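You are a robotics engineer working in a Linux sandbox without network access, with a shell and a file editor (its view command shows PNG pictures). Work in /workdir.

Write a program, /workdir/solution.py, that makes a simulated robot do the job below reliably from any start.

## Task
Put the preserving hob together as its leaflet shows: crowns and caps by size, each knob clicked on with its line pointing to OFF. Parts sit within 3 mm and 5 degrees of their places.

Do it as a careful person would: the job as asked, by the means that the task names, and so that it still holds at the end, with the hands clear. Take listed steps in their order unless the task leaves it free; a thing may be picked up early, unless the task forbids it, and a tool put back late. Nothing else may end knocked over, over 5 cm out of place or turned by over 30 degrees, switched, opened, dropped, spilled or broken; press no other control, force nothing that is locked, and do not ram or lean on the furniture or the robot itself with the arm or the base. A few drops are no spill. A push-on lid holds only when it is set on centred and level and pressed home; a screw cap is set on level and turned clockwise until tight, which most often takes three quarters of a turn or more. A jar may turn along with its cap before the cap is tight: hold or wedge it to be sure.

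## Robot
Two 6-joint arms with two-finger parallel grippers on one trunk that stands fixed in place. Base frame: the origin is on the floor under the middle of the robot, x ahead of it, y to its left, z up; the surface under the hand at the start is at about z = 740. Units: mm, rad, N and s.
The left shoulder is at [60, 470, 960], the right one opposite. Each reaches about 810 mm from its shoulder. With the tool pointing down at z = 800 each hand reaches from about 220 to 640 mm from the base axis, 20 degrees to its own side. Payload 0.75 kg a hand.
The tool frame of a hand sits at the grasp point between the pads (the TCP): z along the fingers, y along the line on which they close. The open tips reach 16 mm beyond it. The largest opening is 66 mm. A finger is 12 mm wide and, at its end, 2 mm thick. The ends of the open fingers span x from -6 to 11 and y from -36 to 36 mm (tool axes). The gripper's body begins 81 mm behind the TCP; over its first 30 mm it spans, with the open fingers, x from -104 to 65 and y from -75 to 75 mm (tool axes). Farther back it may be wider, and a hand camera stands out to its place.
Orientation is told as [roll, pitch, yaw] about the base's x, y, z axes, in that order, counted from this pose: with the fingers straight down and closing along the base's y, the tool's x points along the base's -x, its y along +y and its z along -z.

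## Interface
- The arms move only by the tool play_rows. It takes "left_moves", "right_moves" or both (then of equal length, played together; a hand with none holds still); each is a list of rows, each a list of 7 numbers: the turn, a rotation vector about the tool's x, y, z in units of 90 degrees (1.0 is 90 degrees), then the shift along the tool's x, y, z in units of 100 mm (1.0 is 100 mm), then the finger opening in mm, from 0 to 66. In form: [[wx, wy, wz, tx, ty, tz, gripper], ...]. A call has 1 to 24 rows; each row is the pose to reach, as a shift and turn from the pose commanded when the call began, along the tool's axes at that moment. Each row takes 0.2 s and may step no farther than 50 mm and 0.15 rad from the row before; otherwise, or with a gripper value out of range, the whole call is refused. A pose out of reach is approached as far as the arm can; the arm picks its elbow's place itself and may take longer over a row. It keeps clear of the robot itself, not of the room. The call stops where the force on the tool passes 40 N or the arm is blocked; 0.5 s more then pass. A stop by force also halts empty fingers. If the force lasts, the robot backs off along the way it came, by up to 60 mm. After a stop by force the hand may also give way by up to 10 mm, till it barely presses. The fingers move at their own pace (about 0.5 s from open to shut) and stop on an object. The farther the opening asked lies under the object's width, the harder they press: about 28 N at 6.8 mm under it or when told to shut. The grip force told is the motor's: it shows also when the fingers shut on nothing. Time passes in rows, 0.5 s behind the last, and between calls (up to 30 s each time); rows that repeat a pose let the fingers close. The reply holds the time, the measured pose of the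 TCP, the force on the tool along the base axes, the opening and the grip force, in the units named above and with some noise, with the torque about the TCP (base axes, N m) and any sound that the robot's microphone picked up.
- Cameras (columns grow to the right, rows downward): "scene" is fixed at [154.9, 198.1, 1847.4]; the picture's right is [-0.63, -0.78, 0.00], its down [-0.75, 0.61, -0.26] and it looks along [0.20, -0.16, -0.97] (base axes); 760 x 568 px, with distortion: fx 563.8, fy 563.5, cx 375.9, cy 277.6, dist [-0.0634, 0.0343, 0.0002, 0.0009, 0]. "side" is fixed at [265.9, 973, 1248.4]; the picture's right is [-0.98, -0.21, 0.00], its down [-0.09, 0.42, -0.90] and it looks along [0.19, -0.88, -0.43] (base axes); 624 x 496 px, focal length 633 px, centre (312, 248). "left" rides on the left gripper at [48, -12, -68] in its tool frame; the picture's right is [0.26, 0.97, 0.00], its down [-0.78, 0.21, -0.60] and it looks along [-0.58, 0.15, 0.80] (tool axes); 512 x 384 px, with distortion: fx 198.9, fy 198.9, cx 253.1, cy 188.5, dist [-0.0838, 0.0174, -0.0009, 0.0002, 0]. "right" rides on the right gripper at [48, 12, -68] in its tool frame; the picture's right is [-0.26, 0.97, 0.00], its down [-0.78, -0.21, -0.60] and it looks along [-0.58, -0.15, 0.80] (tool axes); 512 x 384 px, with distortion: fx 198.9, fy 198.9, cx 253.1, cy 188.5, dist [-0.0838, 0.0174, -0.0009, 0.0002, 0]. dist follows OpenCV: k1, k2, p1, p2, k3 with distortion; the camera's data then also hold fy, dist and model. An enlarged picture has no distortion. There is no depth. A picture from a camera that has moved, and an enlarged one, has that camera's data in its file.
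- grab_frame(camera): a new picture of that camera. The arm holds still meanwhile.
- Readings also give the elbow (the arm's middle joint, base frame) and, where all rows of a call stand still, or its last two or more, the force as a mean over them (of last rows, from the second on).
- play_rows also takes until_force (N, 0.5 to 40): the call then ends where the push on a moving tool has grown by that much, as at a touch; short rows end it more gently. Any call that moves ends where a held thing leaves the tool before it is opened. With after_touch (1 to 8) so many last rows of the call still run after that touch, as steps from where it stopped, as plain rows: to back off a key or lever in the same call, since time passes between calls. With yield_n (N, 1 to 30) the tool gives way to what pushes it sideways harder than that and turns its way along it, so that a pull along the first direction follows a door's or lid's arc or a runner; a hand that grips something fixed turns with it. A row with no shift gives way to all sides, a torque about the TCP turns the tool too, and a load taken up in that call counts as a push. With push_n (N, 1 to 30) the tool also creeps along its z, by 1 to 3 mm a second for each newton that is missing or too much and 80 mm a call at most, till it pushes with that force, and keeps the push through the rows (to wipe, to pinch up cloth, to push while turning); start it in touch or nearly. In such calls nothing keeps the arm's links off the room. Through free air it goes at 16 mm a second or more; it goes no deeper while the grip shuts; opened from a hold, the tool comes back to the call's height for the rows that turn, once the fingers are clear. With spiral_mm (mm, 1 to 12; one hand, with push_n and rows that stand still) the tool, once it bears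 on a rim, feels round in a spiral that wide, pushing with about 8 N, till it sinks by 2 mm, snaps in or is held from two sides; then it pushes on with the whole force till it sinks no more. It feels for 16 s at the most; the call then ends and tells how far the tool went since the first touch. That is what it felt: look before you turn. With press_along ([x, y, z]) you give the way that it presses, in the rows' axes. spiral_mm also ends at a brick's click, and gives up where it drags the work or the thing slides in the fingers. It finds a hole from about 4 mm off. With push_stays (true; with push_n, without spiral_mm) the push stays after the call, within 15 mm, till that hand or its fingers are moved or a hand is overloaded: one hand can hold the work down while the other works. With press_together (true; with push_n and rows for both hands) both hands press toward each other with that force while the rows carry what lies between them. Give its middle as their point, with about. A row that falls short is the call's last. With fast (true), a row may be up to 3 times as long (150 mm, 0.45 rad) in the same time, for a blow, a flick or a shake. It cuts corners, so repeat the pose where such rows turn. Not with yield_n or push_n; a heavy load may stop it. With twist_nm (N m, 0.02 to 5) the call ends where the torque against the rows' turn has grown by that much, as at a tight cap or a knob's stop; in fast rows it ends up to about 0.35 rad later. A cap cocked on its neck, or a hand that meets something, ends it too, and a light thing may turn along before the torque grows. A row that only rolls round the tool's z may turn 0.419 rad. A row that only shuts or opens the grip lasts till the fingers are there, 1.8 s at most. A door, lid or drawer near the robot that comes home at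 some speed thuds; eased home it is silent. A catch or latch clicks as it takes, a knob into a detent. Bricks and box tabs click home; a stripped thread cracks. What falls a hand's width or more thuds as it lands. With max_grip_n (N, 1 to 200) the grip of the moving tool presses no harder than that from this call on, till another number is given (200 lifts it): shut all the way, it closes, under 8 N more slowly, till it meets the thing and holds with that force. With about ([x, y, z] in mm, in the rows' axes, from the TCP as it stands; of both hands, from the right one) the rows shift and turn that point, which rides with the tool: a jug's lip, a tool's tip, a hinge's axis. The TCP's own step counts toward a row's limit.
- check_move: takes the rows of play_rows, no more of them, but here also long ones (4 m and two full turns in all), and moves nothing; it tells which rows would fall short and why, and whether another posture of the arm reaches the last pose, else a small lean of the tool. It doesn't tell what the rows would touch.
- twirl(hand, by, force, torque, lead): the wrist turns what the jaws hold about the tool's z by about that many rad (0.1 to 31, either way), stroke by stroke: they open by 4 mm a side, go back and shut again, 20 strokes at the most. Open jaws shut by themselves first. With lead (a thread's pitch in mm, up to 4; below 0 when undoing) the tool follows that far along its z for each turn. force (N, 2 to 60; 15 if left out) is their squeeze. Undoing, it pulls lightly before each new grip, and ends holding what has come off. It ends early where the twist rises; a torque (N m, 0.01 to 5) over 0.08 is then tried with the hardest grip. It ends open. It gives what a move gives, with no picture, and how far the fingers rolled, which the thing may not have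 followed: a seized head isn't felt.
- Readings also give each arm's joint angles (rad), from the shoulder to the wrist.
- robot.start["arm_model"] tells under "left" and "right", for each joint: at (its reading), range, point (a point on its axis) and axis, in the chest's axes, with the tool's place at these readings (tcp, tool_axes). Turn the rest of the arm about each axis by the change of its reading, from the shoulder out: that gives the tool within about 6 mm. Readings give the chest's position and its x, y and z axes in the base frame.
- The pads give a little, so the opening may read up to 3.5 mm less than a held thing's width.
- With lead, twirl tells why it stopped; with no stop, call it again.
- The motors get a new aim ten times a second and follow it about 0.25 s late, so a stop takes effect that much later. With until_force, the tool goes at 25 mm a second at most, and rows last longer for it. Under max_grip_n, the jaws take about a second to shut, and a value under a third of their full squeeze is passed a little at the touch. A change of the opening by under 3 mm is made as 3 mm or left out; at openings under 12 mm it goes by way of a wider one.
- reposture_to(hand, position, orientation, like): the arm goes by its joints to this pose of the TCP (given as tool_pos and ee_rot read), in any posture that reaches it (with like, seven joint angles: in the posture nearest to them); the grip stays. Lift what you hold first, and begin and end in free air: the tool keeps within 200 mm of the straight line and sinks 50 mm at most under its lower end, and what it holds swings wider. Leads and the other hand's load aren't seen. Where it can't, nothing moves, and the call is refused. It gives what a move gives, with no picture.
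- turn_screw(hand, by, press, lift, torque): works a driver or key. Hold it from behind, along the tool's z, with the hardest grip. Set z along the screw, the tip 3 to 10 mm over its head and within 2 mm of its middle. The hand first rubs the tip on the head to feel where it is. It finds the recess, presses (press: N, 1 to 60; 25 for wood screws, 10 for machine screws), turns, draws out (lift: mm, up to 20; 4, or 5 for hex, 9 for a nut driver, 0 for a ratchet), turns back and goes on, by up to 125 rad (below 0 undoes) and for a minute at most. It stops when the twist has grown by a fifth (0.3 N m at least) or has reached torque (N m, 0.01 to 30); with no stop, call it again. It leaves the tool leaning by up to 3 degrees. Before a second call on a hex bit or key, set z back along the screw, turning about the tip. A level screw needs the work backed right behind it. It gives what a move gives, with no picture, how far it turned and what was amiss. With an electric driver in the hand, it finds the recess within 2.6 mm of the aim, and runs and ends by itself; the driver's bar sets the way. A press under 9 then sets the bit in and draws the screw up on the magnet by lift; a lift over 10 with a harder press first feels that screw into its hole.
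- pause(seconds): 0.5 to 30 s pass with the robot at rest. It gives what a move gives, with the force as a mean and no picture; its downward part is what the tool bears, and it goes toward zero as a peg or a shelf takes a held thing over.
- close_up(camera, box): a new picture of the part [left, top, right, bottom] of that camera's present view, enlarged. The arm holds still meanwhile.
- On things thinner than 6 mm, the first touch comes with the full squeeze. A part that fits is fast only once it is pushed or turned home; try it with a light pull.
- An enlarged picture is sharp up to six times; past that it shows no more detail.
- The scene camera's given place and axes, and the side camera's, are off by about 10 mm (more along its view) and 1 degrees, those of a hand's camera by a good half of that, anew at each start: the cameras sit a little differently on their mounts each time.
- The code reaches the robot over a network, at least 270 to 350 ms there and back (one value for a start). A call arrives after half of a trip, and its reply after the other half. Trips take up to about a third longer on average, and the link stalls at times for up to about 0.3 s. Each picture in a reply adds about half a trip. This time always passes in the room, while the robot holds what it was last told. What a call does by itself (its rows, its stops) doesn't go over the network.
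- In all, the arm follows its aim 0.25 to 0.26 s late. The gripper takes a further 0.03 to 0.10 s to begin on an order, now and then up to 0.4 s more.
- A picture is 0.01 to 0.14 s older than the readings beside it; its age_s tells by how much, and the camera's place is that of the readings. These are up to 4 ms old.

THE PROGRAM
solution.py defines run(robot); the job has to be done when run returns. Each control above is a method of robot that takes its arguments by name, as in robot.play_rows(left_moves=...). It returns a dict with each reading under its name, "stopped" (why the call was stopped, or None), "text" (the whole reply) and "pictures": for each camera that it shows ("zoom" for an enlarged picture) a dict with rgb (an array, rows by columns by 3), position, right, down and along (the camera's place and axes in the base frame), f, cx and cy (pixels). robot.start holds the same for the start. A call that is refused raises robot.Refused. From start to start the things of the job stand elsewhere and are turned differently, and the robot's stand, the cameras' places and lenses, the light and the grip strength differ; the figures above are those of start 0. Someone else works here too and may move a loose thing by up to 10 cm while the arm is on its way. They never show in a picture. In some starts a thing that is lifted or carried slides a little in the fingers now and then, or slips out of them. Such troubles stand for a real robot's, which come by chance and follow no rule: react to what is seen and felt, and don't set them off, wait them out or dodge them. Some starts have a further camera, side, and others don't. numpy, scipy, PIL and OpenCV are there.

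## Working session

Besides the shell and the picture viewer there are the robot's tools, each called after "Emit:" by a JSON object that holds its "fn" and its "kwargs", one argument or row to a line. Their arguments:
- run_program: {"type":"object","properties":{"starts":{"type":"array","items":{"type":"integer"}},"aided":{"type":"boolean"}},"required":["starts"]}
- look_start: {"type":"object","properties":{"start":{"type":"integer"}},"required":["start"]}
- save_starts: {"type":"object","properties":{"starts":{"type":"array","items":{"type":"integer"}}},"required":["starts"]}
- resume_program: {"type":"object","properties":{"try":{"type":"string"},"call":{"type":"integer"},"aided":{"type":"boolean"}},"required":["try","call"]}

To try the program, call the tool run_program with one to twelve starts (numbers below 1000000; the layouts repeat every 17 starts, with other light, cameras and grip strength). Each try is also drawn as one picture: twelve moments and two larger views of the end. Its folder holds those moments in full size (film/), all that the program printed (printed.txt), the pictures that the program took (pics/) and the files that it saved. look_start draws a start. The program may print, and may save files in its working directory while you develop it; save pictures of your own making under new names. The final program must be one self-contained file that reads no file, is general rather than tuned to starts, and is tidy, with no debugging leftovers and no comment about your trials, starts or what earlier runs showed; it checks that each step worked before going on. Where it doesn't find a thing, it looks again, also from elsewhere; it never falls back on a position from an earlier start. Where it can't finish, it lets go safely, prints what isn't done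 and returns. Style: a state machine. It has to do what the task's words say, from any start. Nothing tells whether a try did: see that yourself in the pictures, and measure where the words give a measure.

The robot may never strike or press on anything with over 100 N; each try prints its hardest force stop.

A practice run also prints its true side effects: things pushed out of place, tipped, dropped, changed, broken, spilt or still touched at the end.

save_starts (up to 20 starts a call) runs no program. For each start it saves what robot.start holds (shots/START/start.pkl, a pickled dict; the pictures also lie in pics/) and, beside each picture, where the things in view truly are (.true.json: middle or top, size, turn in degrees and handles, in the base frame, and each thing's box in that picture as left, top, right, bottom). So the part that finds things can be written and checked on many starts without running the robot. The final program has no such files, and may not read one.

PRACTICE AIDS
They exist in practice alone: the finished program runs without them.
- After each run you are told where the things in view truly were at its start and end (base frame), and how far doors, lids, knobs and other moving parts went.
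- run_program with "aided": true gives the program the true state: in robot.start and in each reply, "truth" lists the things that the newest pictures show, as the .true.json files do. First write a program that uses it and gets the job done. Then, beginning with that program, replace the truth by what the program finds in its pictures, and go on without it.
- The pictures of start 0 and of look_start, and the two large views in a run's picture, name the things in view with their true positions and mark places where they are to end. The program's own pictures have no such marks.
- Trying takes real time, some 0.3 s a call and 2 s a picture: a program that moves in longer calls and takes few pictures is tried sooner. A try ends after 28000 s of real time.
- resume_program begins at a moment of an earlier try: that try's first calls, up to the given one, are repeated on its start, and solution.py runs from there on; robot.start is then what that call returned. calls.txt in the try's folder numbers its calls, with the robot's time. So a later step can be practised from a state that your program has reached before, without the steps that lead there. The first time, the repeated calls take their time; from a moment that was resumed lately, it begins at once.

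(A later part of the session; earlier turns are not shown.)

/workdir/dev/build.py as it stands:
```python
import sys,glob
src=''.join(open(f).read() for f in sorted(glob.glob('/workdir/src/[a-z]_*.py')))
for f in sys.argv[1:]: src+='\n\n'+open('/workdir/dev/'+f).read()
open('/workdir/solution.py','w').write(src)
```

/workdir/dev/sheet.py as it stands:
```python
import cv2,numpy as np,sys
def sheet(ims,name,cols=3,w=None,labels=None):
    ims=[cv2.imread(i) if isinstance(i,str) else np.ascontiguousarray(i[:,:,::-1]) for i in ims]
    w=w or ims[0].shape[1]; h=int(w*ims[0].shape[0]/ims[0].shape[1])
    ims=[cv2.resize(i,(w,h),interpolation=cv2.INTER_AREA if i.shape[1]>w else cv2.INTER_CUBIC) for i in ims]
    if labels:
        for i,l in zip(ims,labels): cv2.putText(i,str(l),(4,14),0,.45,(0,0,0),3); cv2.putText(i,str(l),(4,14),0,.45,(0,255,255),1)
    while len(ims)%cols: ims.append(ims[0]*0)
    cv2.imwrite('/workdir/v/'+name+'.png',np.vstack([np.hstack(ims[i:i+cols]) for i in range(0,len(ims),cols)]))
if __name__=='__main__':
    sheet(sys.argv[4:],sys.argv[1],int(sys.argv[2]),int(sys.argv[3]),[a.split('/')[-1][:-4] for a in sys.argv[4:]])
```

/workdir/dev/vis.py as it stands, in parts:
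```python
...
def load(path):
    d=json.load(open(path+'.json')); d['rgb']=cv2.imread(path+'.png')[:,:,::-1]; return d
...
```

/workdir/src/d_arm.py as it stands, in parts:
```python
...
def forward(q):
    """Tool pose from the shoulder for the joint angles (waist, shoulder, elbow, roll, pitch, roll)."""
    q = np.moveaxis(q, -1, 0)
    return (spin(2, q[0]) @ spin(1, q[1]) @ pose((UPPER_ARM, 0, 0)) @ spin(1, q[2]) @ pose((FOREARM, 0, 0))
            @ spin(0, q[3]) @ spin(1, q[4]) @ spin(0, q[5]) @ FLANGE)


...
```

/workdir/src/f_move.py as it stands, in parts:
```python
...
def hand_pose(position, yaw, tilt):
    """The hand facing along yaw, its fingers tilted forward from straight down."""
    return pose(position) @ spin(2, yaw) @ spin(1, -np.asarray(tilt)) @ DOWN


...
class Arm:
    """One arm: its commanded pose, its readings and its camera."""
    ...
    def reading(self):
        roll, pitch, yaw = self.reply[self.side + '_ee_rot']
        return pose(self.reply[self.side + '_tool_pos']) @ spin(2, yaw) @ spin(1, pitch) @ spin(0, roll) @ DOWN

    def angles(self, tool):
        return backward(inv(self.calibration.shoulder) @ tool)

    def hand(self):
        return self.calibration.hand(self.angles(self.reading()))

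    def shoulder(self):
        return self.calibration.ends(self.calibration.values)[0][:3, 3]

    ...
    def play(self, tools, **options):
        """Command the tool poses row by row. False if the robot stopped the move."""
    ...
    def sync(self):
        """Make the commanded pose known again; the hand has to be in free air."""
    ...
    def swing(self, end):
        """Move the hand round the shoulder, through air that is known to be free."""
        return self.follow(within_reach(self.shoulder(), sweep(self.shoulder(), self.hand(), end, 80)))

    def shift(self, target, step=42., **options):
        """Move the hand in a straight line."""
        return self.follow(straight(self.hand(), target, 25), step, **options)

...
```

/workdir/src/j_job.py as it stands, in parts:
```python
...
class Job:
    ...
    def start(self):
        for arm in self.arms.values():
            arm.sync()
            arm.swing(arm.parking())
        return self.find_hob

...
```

View /workdir/v/a.png

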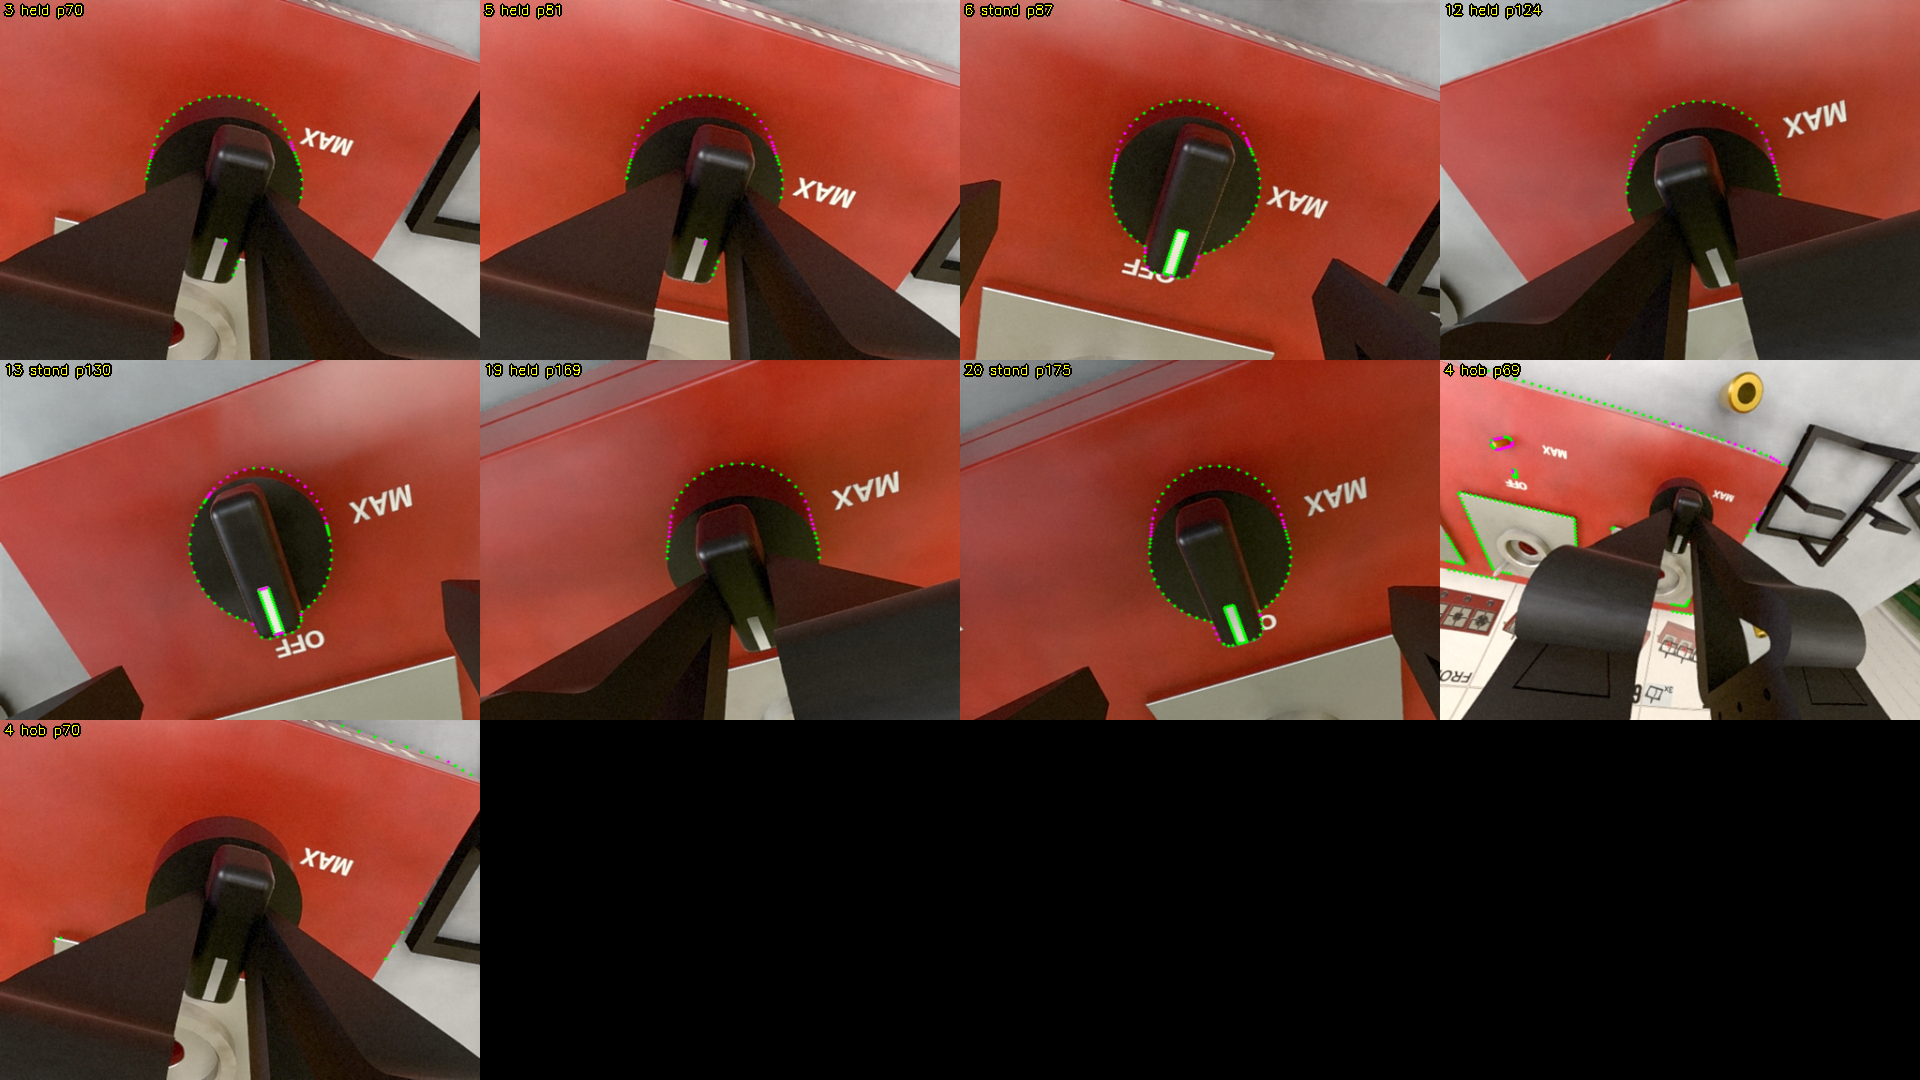

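```bash
cd /workdir; cat > solution.py <<'E'
def run(robot):
    side='left'
    def show(tag,r):
        k=[(t['centre'],t['foot_top_z'],t['tilt'],t['yaw']) for t in r.get('truth',[]) if t['name']=='hob knob' and t['centre'][2]>780]
        print(tag,r[side+'_tool_pos'],r[side+'_wrist_force'],k,r.get('stopped'),[l for l in r['text'].split('\n') if not l.startswith(('left_','right_','chest','clock'))])
    def go(dz,w=0):
        r=robot.play_rows(left_moves=[[0,0,0,0,0,dz/100*k/4,w] for k in (1,2,3,4,4)]); show(dz,r); return r
    print([k for k in robot.start.keys()]); show('start',robot.start)
    for dz in (-12,-8,-8,-6,-6,-6,20,16,10,6,6,6,-30,-10,-8,-6,-6,-6): go(dz)
E
```

```text
(no output)
```

Emit:
{"fn": "resume_program", "kwargs": {
  "try": "009_start1",
  "call": 78,
  "aided": true
}}

```text
start 1: the program ran to its end; ended at 149 s after 18 calls; force stops 1, the hardest at 40 N; side effects: hob knob is still touched; picture: runs/010_start1/film.png
truly, at the start (base frame, mm): mixer tube middle [372.0, 155.0, 761.0], turned -121.0 degrees; large burner crown middle [694.0, -256.0, 752.0], turned -86.0 degrees; large burner cap middle [329.0, -253.0, 748.0], turned 130.0 degrees; pan support middle [642.0, 443.0, 766.0], turned -36.0 degrees; mixer tube middle [317.0, 341.0, 761.0], turned 180.0 degrees; small burner crown middle [608.0, -322.0, 752.0], turned 12.0 degrees; small burner cap middle [344.0, -340.0, 748.0], turned 109.0 degrees; pan support middle [421.0, 287.0, 766.0], turned -86.0 degrees; mixer tube middle [635.0, 326.0, 761.0], turned -124.0 degrees; medium burner crown middle [475.0, -275.0, 752.0], turned -102.0 degrees; medium burner cap middle [419.0, -370.0, 748.0], turned -172.0 degrees; pan support middle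 [361.0, 438.0, 766.0], turned -19.0 degrees; hob knob middle [347.0, 1.0, 753.0], turned -157.0 degrees; hob knob middle [359.0, -64.0, 753.0], turned -8.0 degrees; hob knob middle [275.0, -72.0, 753.0], turned 35.0 degrees; preserving hob middle [503.0, 0.0, 773.0], turned -90.0 degrees
truly, at the end (base frame, mm): mixer tube middle [372.0, 155.0, 761.0], turned -121.0 degrees; large burner crown middle [694.0, -256.0, 752.0], turned -86.0 degrees; large burner cap middle [329.0, -253.0, 748.0], turned 130.0 degrees; pan support middle [642.0, 443.0, 766.0], turned -36.0 degrees; mixer tube middle [317.0, 341.0, 761.0], turned 180.0 degrees; small burner crown middle [608.0, -322.0, 752.0], turned 12.0 degrees; small burner cap middle [344.0, -340.0, 748.0], turned 109.0 degrees; pan support middle [421.0, 287.0, 766.0], turned -86.0 degrees; mixer tube middle [635.0, 326.0, 761.0], turned -124.0 degrees; medium burner crown middle [475.0, -275.0, 752.0], turned -102.0 degrees; medium burner cap middle [419.0, -370.0, 748.0], turned -172.0 degrees; pan support middle [361.0, 438.0, 766.0], turned -19.0 degrees; hob knob middle [432.0, 139.0, 852.0], turned -89.0 degrees; hob knob middle [359.0, -64.0, 753.0], turned -8.0 degrees; hob knob middle [275.0, -72.0, 753.0], turned 35.0 degrees; preserving hob middle [503.0, 0.0, 773.0], turned -90.0 degrees
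's z of: [3.665, -2.269]"]
16 [437.8, 131.4, 814.5] [2.2, -0.7, 5.1] [([437.0, 135.0, 797.0], [783.0, 811.0], 1, -89.0)] None ["left joints allow a turn about the tool's z of: [3.665, -2.269]"]
10 [438.2, 131.3, 814.0] [-4.5, 5.4, 15.9] [([437.0, 134.0, 797.0], [783.0, 811.0], 0, -89.0)] None ["left joints allow a turn about the tool's z of: [3.665, -2.269]"]
6 [438.4, 131.7, 812.7] [-6.5, 5.0, 23.8] [([437.0, 135.0, 796.0], [782.0, 810.0], 0, -89.0)] None ["left joints allow a turn about the tool's z of: [3.665, -2.269]", 'heard: snap']
6 [438.5, 131.7, 812.5] [-7.8, 7.9, 31.4] [([437.0, 135.0, 796.0], [782.0, 810.0], 0, -89.0)] None ["left joints allow a turn about the tool's z of: [3.665, -2.269]"]
6 [438.3, 131.7, 812.2] [2.5, -2.4, 2.7] [([437.0, 135.0, 796.0], [782.0, 810.0], 0, -89.0)] stopped in row 5 (left hand): the force on the tool passed its limit at 40 N (the readings are from after the stop); the commanded pose is now the measured one ["left joints allow a turn about the tool's z of: [3.665, -2.269]", 'stops so far: 1, the hardest at 40 N', 'stopped in row 5 (left hand): the force on the tool passed its limit at 40 N (the readings are from after the stop); the commanded pose is now the measured one']
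-30 [434.2, 134.9, 832.2] [0.2, -0.9, -5.5] [([433.0, 138.0, 816.0], [802.0, 830.0], 0, -89.0)] None ["left joints allow a turn about the tool's z of: [3.665, -2.269]", 'heard: pop', 'stops so far: 1, the hardest at 40 N']
-10 [434.0, 135.0, 840.5] [0.9, -1.0, -6.0] [([433.0, 139.0, 824.0], [811.0, 838.0], 0, -89.0)] None ["left joints allow a turn about the tool's z of: [3.665, -2.269]", 'stops so far: 1, the hardest at 40 N']
-8 [433.7, 135.2, 849.0] [-0.3, -1.5, -4.8] [([432.0, 139.0, 833.0], [819.0, 846.0], 0, -89.0)] None ["left joints allow a turn about the tool's z of: [3.665, -2.269]", 'stops so far: 1, the hardest at 40 N']
-6 [434.1, 134.8, 854.9] [3.0, -3.1, -4.8] [([433.0, 139.0, 839.0], [825.0, 852.0], 0, -89.0)] None ["left joints allow a turn about the tool's z of: [3.665, -2.269]", 'stops so far: 1, the hardest at 40 N']
-6 [433.6, 135.4, 860.6] [1.0, -1.7, -5.7] [([432.0, 139.0, 844.0], [831.0, 858.0], 1, -89.0)] None ["left joints allow a turn about the tool's z of: [3.665, -2.269]", 'stops so far: 1, the hardest at 40 N']
-6 [433.5, 135.6, 867.7] [1.1, -0.9, -4.7] [([432.0, 139.0, 851.0], [838.0, 865.0], 0, -89.0)] None ["left joints allow a turn about the tool's z of: [3.665, -2.269]", 'stops so far: 1, the hardest at 40 N']
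```

```bash
cd /workdir/dev; head -7 ../runs/010_start1/printed.txt | cut -c1-150; cat > t10.py <<'E'
from lib import *
import matplotlib; matplotlib.use('Agg'); import matplotlib.pyplot as plt
fig,ax=plt.subplots(3,6,figsize=(19,9))
for row,s in enumerate((1,2,10)):
    M=pickle.load(open(f'../runs/009_start{s}/dbg.pkl','rb'))['moves']
    for side,mk in (('left','o'),('right','x')):
        m=[x for x in M if x['side']==side and x['free']]
        q=np.array([x['q'] for x in m]);q0=np.array([x['q0'] for x in m]);c=np.array([x['cmd'] for x in m])
        reach=np.linalg.norm(forward(q)[:,:2,3],axis=1)
        for j in range(6):
            d=(q-q0)[:,j]; col=np.where(abs(d)<.0008,'k',np.where(abs(d)<.01,np.where(d>0,'orange','c'),np.where(d>0,'r','b')))
            ax[row,j].scatter(reach,1e3*(q-c)[:,j],c=col,marker=mk,s=14); ax[row,j].grid(True)
plt.tight_layout(); plt.savefig('../v/a.png',dpi=95)
E
python3 t10.py
```

```text
['stopped', 'text', 'clock', 'left_tool_pos', 'left_ee_rot', 'left_wrist_force', 'left_torque', 'left_grip_width', 'left_grip_force', 'left_joint angl
start [438.5, 131.3, 813.9] [-9.8, 10.1, 16.3] [([438.0, 135.0, 797.0], [783.0, 811.0], 0, -89.0)] None ["left joints allow a turn about the tool's z 
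-12 [438.0, 131.5, 814.4] [-3.3, 3.6, 4.0] [([437.0, 135.0, 797.0], [783.0, 811.0], 1, -89.0)] None ["left joints allow a turn about the tool's z of: 
-8 [437.4, 131.7, 815.0] [0.1, 1.1, -2.7] [([437.0, 135.0, 798.0], [784.0, 811.0], 1, -89.0)] None ["left joints allow a turn about the tool's z of: [
-8 [437.4, 131.8, 817.6] [4.6, -2.9, -7.0] [([437.0, 135.0, 801.0], [787.0, 814.0], 1, -89.0)] None ["left joints allow a turn about the tool's z of: 
-6 [437.4, 132.3, 820.9] [7.8, -6.0, -9.5] [([437.0, 135.0, 803.0], [790.0, 817.0], 1, -89.0)] None ["left joints allow a turn about the tool's z of: 
-6 [434.4, 134.5, 827.4] [5.8, -4.9, -4.8] [([433.0, 138.0, 810.0], [796.0, 825.0], 2, -89.0)] None ["left joints allow a turn about the tool's z of: Traceback (most recent call last):
  File "/workdir/dev/t10.py", line 2, in <module>
    import matplotlib; matplotlib.use('Agg'); import matplotlib.pyplot as plt
    ^^^^^^^^^^^^^^^^^
ModuleNotFoundError: No module named 'matplotlib'
```

View /workdir/v/a.png

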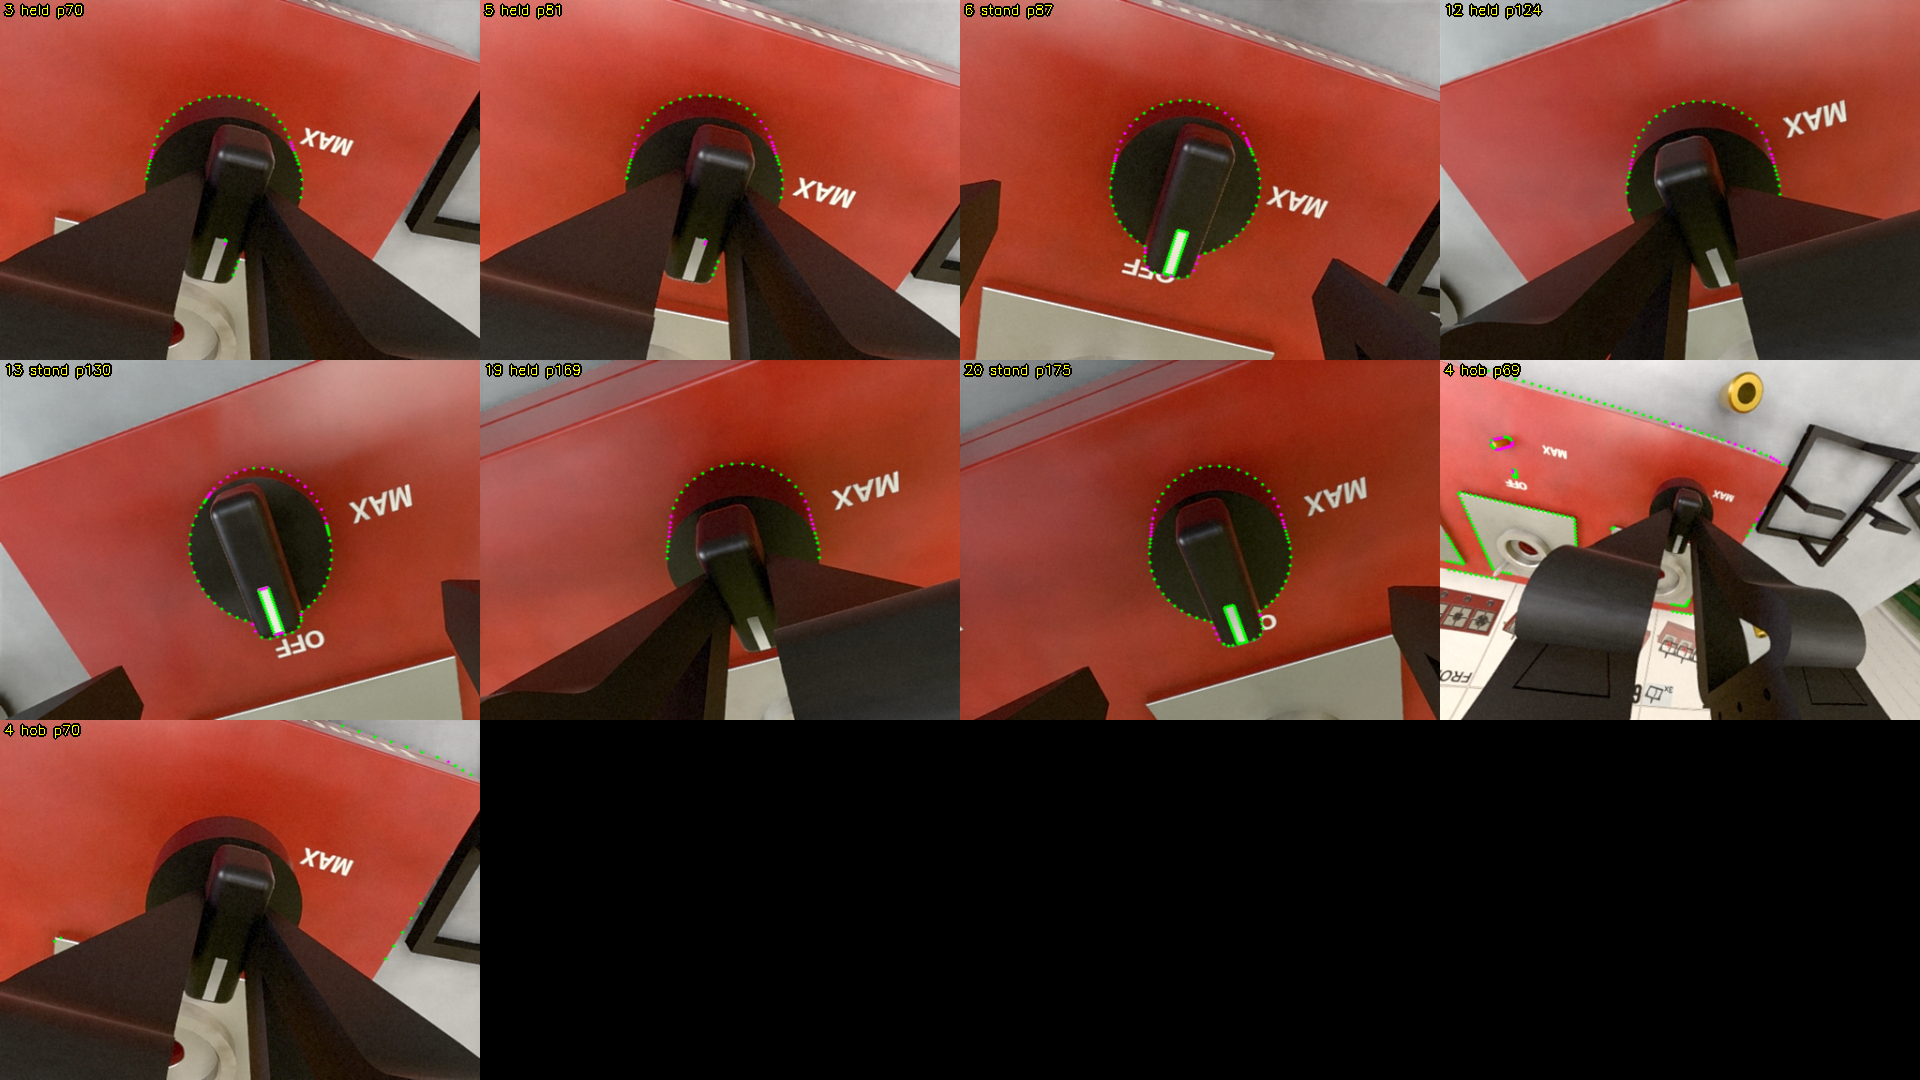

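```bash
cd /workdir/dev; cat > t10.py <<'E'
from lib import *
def jac(q):
    T=forward(q); return np.array([(forward(q+d*1e-5)[:3,3]-T[:3,3])/1e-5 for d in np.eye(6)])
for s in (1,2,10):
    M=pickle.load(open(f'../runs/009_start{s}/dbg.pkl','rb'))['moves']
    for side in ('left','right'):
        m=[x for x in M if x['side']==side and x['free']]
        q=np.array([x['q'] for x in m]);q0=np.array([x['q0'] for x in m]);c=np.array([x['cmd'] for x in m]);tr=np.array([x['trend'] for x in m])
        Jz=np.array([jac(x)[:,2] for x in q])/500
        out=[]
        for j in range(6):
            d=(q-q0)[:,j]; ok=(abs(d)>.001)&(np.sign(d)==tr[:,j]); sg=np.sign(d)
            g=-Jz[:,j]
            A=np.c_[np.ones(len(q)),-sg] if j in(0,5) else np.c_[np.ones(len(q)),-sg,g] if j>2 else np.c_[np.ones(len(q)),-sg,g,-sg*(g-np.median(g))]
            e=1e3*(q-c)[:,j]; x=np.linalg.lstsq(A[ok],e[ok],rcond=None)[0]; r=e-A@x
            small=ok&(abs(d)<.02)
            out.append(f'j{j} n{ok.sum()} {x.round(1)} rms {r[ok].std():.1f}/{r[small].std():.1f}')
        print(s,side,' | '.join(out))
M=pickle.load(open(f'../runs/009_start1/dbg.pkl','rb'))['moves']
for x in M:
    if 70<=x['n']<=78 or 114<=x['n']<=120: print(x['n'],'want',1e3*(x['want']-x['q0']),'got',1e3*(x['q']-x['q0']),'e',1e3*(x['q']-x['cmd']))
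E
python3 t10.py 2>&1 | sed -E 's/ +/ /g'
```

```text
1 left j0 n20 [-0.1 5.2] rms 2.5/1.1 | j1 n26 [-9.6 12.3 31. 6.6] rms 2.9/1.3 | j2 n25 [-8.5 5.1 29.2 39.4] rms 4.9/3.6 | j3 n17 [ 0.2 0.7 -87.5] rms 2.1/2.2 | j4 n23 [ 1.9 1.1 10.3] rms 4.4/3.6 | j5 n26 [-0.6 3.5] rms 2.5/1.5
1 right j0 n24 [-0.1 3.6] rms 1.6/1.7 | j1 n40 [-4.7 12.8 24.4 17.1] rms 3.1/2.5 | j2 n36 [-12.8 6.8 43.2 41.9] rms 5.7/2.2 | j3 n31 [-0.2 1.2 26.7] rms 2.1/2.2 | j4 n38 [-0.9 2.4 -8.2] rms 4.7/3.0 | j5 n38 [-1.2 4.9] rms 3.3/3.2
2 left j0 n16 [-0.1 4.6] rms 1.5/1.7 | j1 n21 [ 4.2 14.1 17.5 24.4] rms 3.3/4.0 | j2 n21 [-33.3 2.9 74. 94.6] rms 3.9/3.6 | j3 n14 [ 0.6 0.6 -17. ] rms 2.1/1.8 | j4 n21 [ 0.8 -1.3 5.3] rms 4.6/4.0 | j5 n18 [-0.6 5.2] rms 2.5/2.5
2 right j0 n35 [0.2 5. ] rms 1.7/1.5 | j1 n55 [-9.4 13.4 31. 3.9] rms 3.7/2.7 | j2 n59 [13.8 7. -5.3 -6.3] rms 7.8/5.9 | j3 n47 [-0.3 1.3 19.4] rms 2.0/2.0 | j4 n56 [-1.2 1.8 28.6] rms 5.3/4.1 | j5 n56 [0.6 4.5] rms 3.3/3.0
10 left j0 n27 [0.7 5.3] rms 2.3/2.1 | j1 n44 [-0.3 11.7 21.3 16.9] rms 4.3/4.6 | j2 n43 [ 8.9 10. 4.4 0.9] rms 8.6/7.5 | j3 n26 [ -0.3 1. -31.8] rms 1.5/1.6 | j4 n39 [ 0.2 3.6 11.9] rms 6.1/7.0 | j5 n38 [0.4 5.4] rms 3.6/3.5
10 right j0 n16 [-0.2 4.4] rms 3.6/3.1 | j1 n23 [ 5.9 13.5 13.4 17.8] rms 3.2/3.0 | j2 n22 [-1.5 5.2 19.9 4.7] rms 9.2/3.2 | j3 n26 [ 0.3 1.4 32.8] rms 3.7/4.3 | j4 n20 [-3.7 -2.3 55.8] rms 5.6/4.8 | j5 n28 [0.9 4.8] rms 4.5/5.9
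70 want [ 2.41 12.74 3.38 -6.42 -3.32 5.97] got [ 0.79 13.48 4.63 -2.79 -5.32 -0.19] e [-4.88 11.28 7.78 2.95 -2.73 -9.47]
71 want [ 1.7 6.91 3.03 -3.62 -9.91 6.22] got [-0.43 4.92 -1.01 1.56 -2.52 0.88] e [ -6.69 9.14 3.48 7.41 5.06 -13.59]
72 want [ 2.18 6.67 6.47 -5.18 -14.47 5.38] got [ 1.04 7.36 1.21 -6.83 -9.71 13.18] e [-7.4 10.23 -0.96 4.72 8.34 -4.72]
73 want [ 1.13 -0.69 5.25 1.65 -4.76 -7.8 ] got [ 0.66 1.43 5.57 -0.7 -9.17 -5.89] e [-7.64 12.21 0.4 0.7 2.98 3.63]
74 want [ 0.47 -2.12 -0.31 2.35 4.41 -1.91] got [ 2.81 0.4 -0.48 2.58 3.53 -2.44] e [-5.21 38.31 0.18 1.4 0.98 2.72]
75 want [-2.34 -2.52 0.16 -0.23 0.88 0.53] got [ 0.16 -5.24 3.15 0.76 -1.48 -2.13] e [ 2.82 35.09 3.19 2.35 -1.2 0.16]
76 want [-2.5 2.72 -2.98 -0.99 2.36 2.66] got [-1.31 -0.57 1.03 -0.1 0.99 3.71] e [ 3.51 8.34 16.61 3.04 -2.1 -6.25]
77 want [ -0.98 25.95 5.84 -0.88 -31.07 -0.88] got [ -0.1 10.37 -1.31 0.39 -13.99 3.92] e [ 4.15 -6.58 -1.35 4.13 17.25 -1.67]
78 want [ -0.69 36.05 13.73 -1.25 -44.06 -4.64] got [ -0.7 15.92 7.58 -2.38 -21.33 -1.39] e [ 3.26 -11.13 -0.35 3.73 22.91 4.79]
115 want [ 21.08 -40.64 89.6 -48.99 -106.26 40.47] got [ 22.29 -42.35 91.18 -50.46 -112.32 46.39] e [-2.09 35.35 3.85 1.32 -2.78 -3.95]
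116 want [-1.21 8.85 3. 1.39 -5.75 -5.72] got [-0.48 8.12 4.92 1.49 -6.02 -7.93] e [ 4.4 10.96 5.45 -0.29 -1.84 0.67]
117 want [-0.72 5.1 0.67 -0.15 -6.74 2.32] got [-2.01 1.63 1.31 1.57 -7.15 1.39] e [ 2.97 7.63 5.71 1.41 -2.19 -7.83]
118 want [ 1.28 3.48 -0.64 -1.72 0.4 0.93] got [ 0.38 6.39 -1.57 -0.94 5.78 0.79] e [-3.67 11.24 4.65 3.85 3.27 -7.78]
119 want [ 0.9 -2.92 0.93 -0.78 -5.37 0.14] got [ 2.88 -0.26 -0.53 -6.11 -3.47 5.31] e [-1.51 37.31 3.37 -1.65 4.09 -2.59]
120 want [ -1.97 18.63 12.01 5.11 -33.97 -4.61] got [ -2.42 -0.12 9.41 9.47 -24.77 -6.19] e [ 3.64 -5.97 1.06 1.77 12.91 2.79]
```

```bash
cd /workdir/dev; cat > x2.py <<'E'
def run(robot):
    np.set_printoptions(suppress=True,linewidth=200,precision=1)
    a=Arm(robot,'left'); a.sync(); a.swing(hand_pose((480,100,900),0,.2)); a.shift(hand_pose((480,100,880),0,.2))
    c0=a.angles(a.command); q0=a.angles(a.reading()); j0=np.array(a.reply['left_joint angles']); p0=a.hand()[:3,3]; c=c0.copy(); f=open('log.txt','w')
    def rep(tag): print(tag,'c',1e3*(c-c0),'q',1e3*(a.angles(a.reading())-q0),'j',(1e3*(np.array(a.reply['left_joint angles'])-j0)).round().astype(int),'p',a.hand()[:3,3]-p0,file=f)
    def go(d,n=2,tag=''):
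        c[:]=c+np.array(d)*1e-3; a.play([a.calibration.shoulder@forward(c)]*n); rep(tag)
    for i in range(6): go([0]*6,2,'same')
    for i in range(4): a.reply=robot.pause(seconds=.5); rep('pause')
    for i in range(6): go([0,0,0,0,3,0],2,'j4+')
    for i in range(6): go([0,0,0,0,-3,0],2,'j4-')
    for i in range(6): go([0,3,0,0,0,0],2,'j1+')
    for i in range(6): go([0,3,0,0,0,0],6,'j1+long')
    for i in range(6): go([0,0,0,3,0,0],1,'j3+')
E
python3 build.py x2.py
```

```text
(no output)
```

Emit:
{"fn": "run_program", "kwargs": {
  "starts": [1]
}}

```text
start 1: the program ran to its end; ended at 59 s after 43 calls; force stops 0; side effects: none; picture: runs/011_start1/film.png
truly, at the start (base frame, mm): mixer tube middle [372.0, 155.0, 761.0], turned -121.0 degrees; large burner crown middle [694.0, -256.0, 752.0], turned -86.0 degrees; large burner cap middle [329.0, -253.0, 748.0], turned 130.0 degrees; pan support middle [642.0, 443.0, 766.0], turned -36.0 degrees; mixer tube middle [317.0, 341.0, 761.0], turned 180.0 degrees; small burner crown middle [608.0, -322.0, 752.0], turned 12.0 degrees; small burner cap middle [344.0, -340.0, 748.0], turned 109.0 degrees; pan support middle [421.0, 287.0, 766.0], turned -86.0 degrees; mixer tube middle [635.0, 326.0, 761.0], turned -124.0 degrees; medium burner crown middle [475.0, -275.0, 752.0], turned -102.0 degrees; medium burner cap middle [419.0, -370.0, 748.0], turned -172.0 degrees; pan support middle [361.0, 438.0, 766.0], turned -19.0 degrees; hob knob middle [347.0, 1.0, 753.0], turned -157.0 degrees; hob knob middle [359.0, -64.0, 753.0], turned -8.0 degrees; hob knob middle [275.0, -72.0, 753.0], turned 35.0 degrees; preserving hob middle [503.0, 0.0, 773.0], turned -90.0 degrees
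truly, at the end (base frame, mm): mixer tube middle [372.0, 155.0, 761.0], turned -121.0 degrees; large burner crown middle [694.0, -256.0, 752.0], turned -86.0 degrees; large burner cap middle [329.0, -253.0, 748.0], turned 130.0 degrees; pan support middle [642.0, 443.0, 766.0], turned -36.0 degrees; mixer tube middle [317.0, 341.0, 761.0], turned 180.0 degrees; small burner crown middle [608.0, -322.0, 752.0], turned 12.0 degrees; small burner cap middle [344.0, -340.0, 748.0], turned 109.0 degrees; pan support middle [421.0, 287.0, 766.0], turned -86.0 degrees; mixer tube middle [635.0, 326.0, 761.0], turned -124.0 degrees; medium burner crown middle [475.0, -275.0, 752.0], turned -102.0 degrees; medium burner cap middle [419.0, -370.0, 748.0], turned -172.0 degrees; pan support middle [361.0, 438.0, 766.0], turned -19.0 degrees; hob knob middle [347.0, 1.0, 753.0], turned -157.0 degrees; hob knob middle [359.0, -64.0, 753.0], turned -8.0 degrees; hob knob middle [275.0, -72.0, 753.0], turned 35.0 degrees; preserving hob middle [503.0, 0.0, 773.0], turned -90.0 degrees
```

```bash
cd /workdir/runs; cat 011*/log.txt | sed -E 's/ +/ /g'
```

```text
same c [0. 0. 0. 0. 0. 0.] q [ 0.7 0.6 0.1 -1.6 0.7 1.1] j [0 0 0 0 0 0 0] p [-0.1 0.2 -0.4]
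same c [0. 0. 0. 0. 0. 0.] q [ 0.4 2.2 -0.9 -0.1 1.4 0.2] j [0 0 0 1 0 0 0] p [-0. 0.3 -1. ]
same c [0. 0. 0. 0. 0. 0.] q [ 0.4 2.4 -0.2 0.3 0.9 -2. ] j [0 0 0 1 0 0 0] p [-0. 0.4 -1.3]
same c [0. 0. 0. 0. 0. 0.] q [ 0.4 1.3 1.9 0.3 -0.1 -2.1] j [0 0 0 1 0 0 0] p [-0.2 0.6 -1.3]
same c [0. 0. 0. 0. 0. 0.] q [ 1.1 2.2 0.5 -1.3 1.6 -0.9] j [-2 1 0 1 0 0 0] p [-0.3 0.7 -1.5]
same c [0. 0. 0. 0. 0. 0.] q [ 1.2 2.2 1.6 -1.3 0.5 -0.9] j [-2 1 0 1 0 0 0] p [-0.3 0.8 -1.8]
pause c [0. 0. 0. 0. 0. 0.] q [ 0.9 3.5 -0.1 0.2 2.4 -1.6] j [-2 1 0 3 0 0 0] p [-0.2 1. -2. ]
pause c [0. 0. 0. 0. 0. 0.] q [ 1.1 3.5 1. 0.2 1.4 -1.6] j [-2 1 0 3 0 0 0] p [-0.2 1.1 -2.3]
pause c [0. 0. 0. 0. 0. 0.] q [ 1.4 3.9 0.8 -0.6 1.8 -1. ] j [-2 1 0 3 0 -1 0] p [-0.2 1.2 -2.5]
pause c [0. 0. 0. 0. 0. 0.] q [ 2. 3.4 1.8 -0.6 1.3 -0.5] j [-2 1 0 3 0 -1 0] p [-0.1 1.5 -2.5]
j4+ c [0. 0. 0. 0. 3. 0.] q [ 2.1 3.2 2.7 -0.6 0.5 -0.5] j [-2 1 0 3 0 -1 0] p [-0.1 1.6 -2.7]
j4+ c [0. 0. 0. 0. 6. 0.] q [ 2.1 5. 4.4 -0.2 0.2 -3. ] j [-2 3 0 8 0 -3 2] p [-0.4 2. -4.2]
j4+ c [0. 0. 0. 0. 9. 0.] q [ 2.2 4.6 6.1 -0. 3.4 -5.2] j [-2 3 0 7 0 2 3] p [-1.2 2.8 -4.6]
j4+ c [ 0. 0. 0. 0. 12. 0.] q [ 2.4 5.3 4.9 -0. 6.8 -5.9] j [-2 3 0 7 0 4 5] p [-1.4 3.3 -4.7]
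j4+ c [ 0. 0. 0. 0. 15. 0.] q [ 2.3 5.5 4.8 0.5 7.3 -10.1] j [-2 3 0 7 0 6 9] p [-1.4 3.4 -4.8]
j4+ c [ 0. 0. 0. 0. 18. 0.] q [ 2. 7.1 3.5 2.3 16.1 -9. ] j [-2 7 0 3 -1 16 9] p [-2.4 4.7 -5.4]
j4- c [ 0. 0. 0. 0. 15. 0.] q [ 2. 7.8 2.7 2.3 14.8 -9. ] j [-2 7 0 3 -1 14 7] p [-2.1 4.4 -5.5]
j4- c [ 0. 0. 0. 0. 12. 0.] q [ 1.8 9. 1. 3.2 17.7 -11.4] j [-2 7 0 3 -1 16 7] p [-2.2 4.6 -5.7]
j4- c [0. 0. 0. 0. 9. 0.] q [ 2.3 8.9 0.8 1.7 16.4 -10.4] j [-2 7 0 3 -1 14 7] p [-2. 4.4 -5.6]
j4- c [0. 0. 0. 0. 6. 0.] q [ 2.5 8.9 0.5 -2.4 3.8 -8.8] j [-3 7 0 3 2 2 7] p [-0.6 1.9 -5.3]
j4- c [0. 0. 0. 0. 3. 0.] q [ 2.1 9.8 -0.9 -0.9 5.8 -9.6] j [-3 7 0 3 2 2 7] p [-0.6 2. -5.4]
j4- c [0. 0. 0. 0. 0. 0.] q [ 2.1 9.9 -0.7 -0.9 5.5 -9.7] j [-3 7 0 3 2 2 7] p [-0.6 2. -5.5]
j1+ c [0. 3. 0. 0. 0. 0.] q [ 2.9 9. 1.7 -2.3 -0.3 -8.6] j [-3 8 0 3 2 -1 7] p [-0. 1.7 -5.6]
j1+ c [0. 6. 0. 0. 0. 0.] q [ 3.3 9.5 1.6 -2.2 -3.6 -8.3] j [-3 8 0 3 2 -5 7] p [ 0.6 1.3 -5.8]
j1+ c [0. 9. 0. 0. 0. 0.] q [ 3.5 9.3 8.8 -1.9 -10.6 -9.2] j [ -3 8 0 8 2 -12 7] p [ 0.3 1.7 -7.8]
j1+ c [ 0. 12. 0. 0. 0. 0.] q [ 3.2 14.7 8.3 0.8 -5.7 -9.2] j [-3 14 0 8 0 -7 7] p [ -0.4 3. -10.7]
j1+ c [ 0. 15. 0. 0. 0. 0.] q [ 3.2 14.9 8.5 1. -8.9 -9.3] j [-3 14 0 8 0 -8 7] p [ 0. 2.6 -10.8]
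j1+ c [ 0. 18. 0. 0. 0. 0.] q [ 3.1 23.5 7.9 -1.5 0.8 -9.4] j [-3 21 0 10 4 0 7] p [ -2.2 4.1 -15.7]
j1+long c [ 0. 21. 0. 0. 0. 0.] q [ 3.8 24.4 6.3 -3.1 -0. -8.2] j [-3 22 0 8 4 -1 7] p [ -1.8 3.8 -15.7]
j1+long c [ 0. 24. 0. 0. 0. 0.] q [ 3.7 29.8 7.4 -2.9 -2.2 -9.1] j [-3 28 0 8 4 -3 7] p [ -2. 4. -19.]
j1+long c [ 0. 27. 0. 0. 0. 0.] q [ 4. 30. 7.5 -3.6 -4.7 -8.6] j [-3 29 0 8 4 -5 7] p [ -1.7 3.7 -19.1]
j1+long c [ 0. 30. 0. 0. 0. 0.] q [ 4.1 33.2 3.9 -2.9 -2.2 -8.7] j [-3 31 0 8 4 -5 7] p [ -1.4 3.7 -19.8]
j1+long c [ 0. 33. 0. 0. 0. 0.] q [ 4.4 32.9 7.7 -3.6 -8. -7.6] j [-3 31 0 8 2 -8 7] p [ -1.3 3.6 -20.7]
j1+long c [ 0. 36. 0. 0. 0. 0.] q [ 3.9 42.7 3.6 -0.7 2.1 -9.8] j [-3 40 0 7 0 0 7] p [ -2.5 5.2 -25. ]
j3+ c [ 0. 36. 0. 3. 0. 0.] q [ 3.9 43.3 2.5 -0.7 2.6 -9.7] j [-3 40 0 5 0 0 7] p [ -2.4 5.1 -25. ]
j3+ c [ 0. 36. 0. 6. 0. 0.] q [ 3.9 43.3 2.5 -0.7 2.6 -9.7] j [-3 42 0 5 0 0 7] p [ -2.4 5.1 -25. ]
j3+ c [ 0. 36. 0. 9. 0. 0.] q [ 4.2 42.2 5. 7.2 0.1 -8.5] j [-3 42 0 5 -7 0 7] p [ -1.2 6.4 -24.9]
j3+ c [ 0. 36. 0. 12. 0. 0.] q [ 4.2 42.3 5.2 7.2 -0.1 -8.6] j [-3 42 0 5 -7 0 7] p [ -1.2 6.4 -25. ]
j3+ c [ 0. 36. 0. 15. 0. 0.] q [ 4.2 44.1 1.8 14.4 2.8 -9. ] j [ -3 42 0 5 -14 0 7] p [ -0. 7.3 -24.8]
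j3+ c [ 0. 36. 0. 18. 0. 0.] q [ 4.3 44.4 1.2 14.4 3. -8.8] j [ -3 42 0 5 -15 0 7] p [ 0.1 7.3 -24.8]
```

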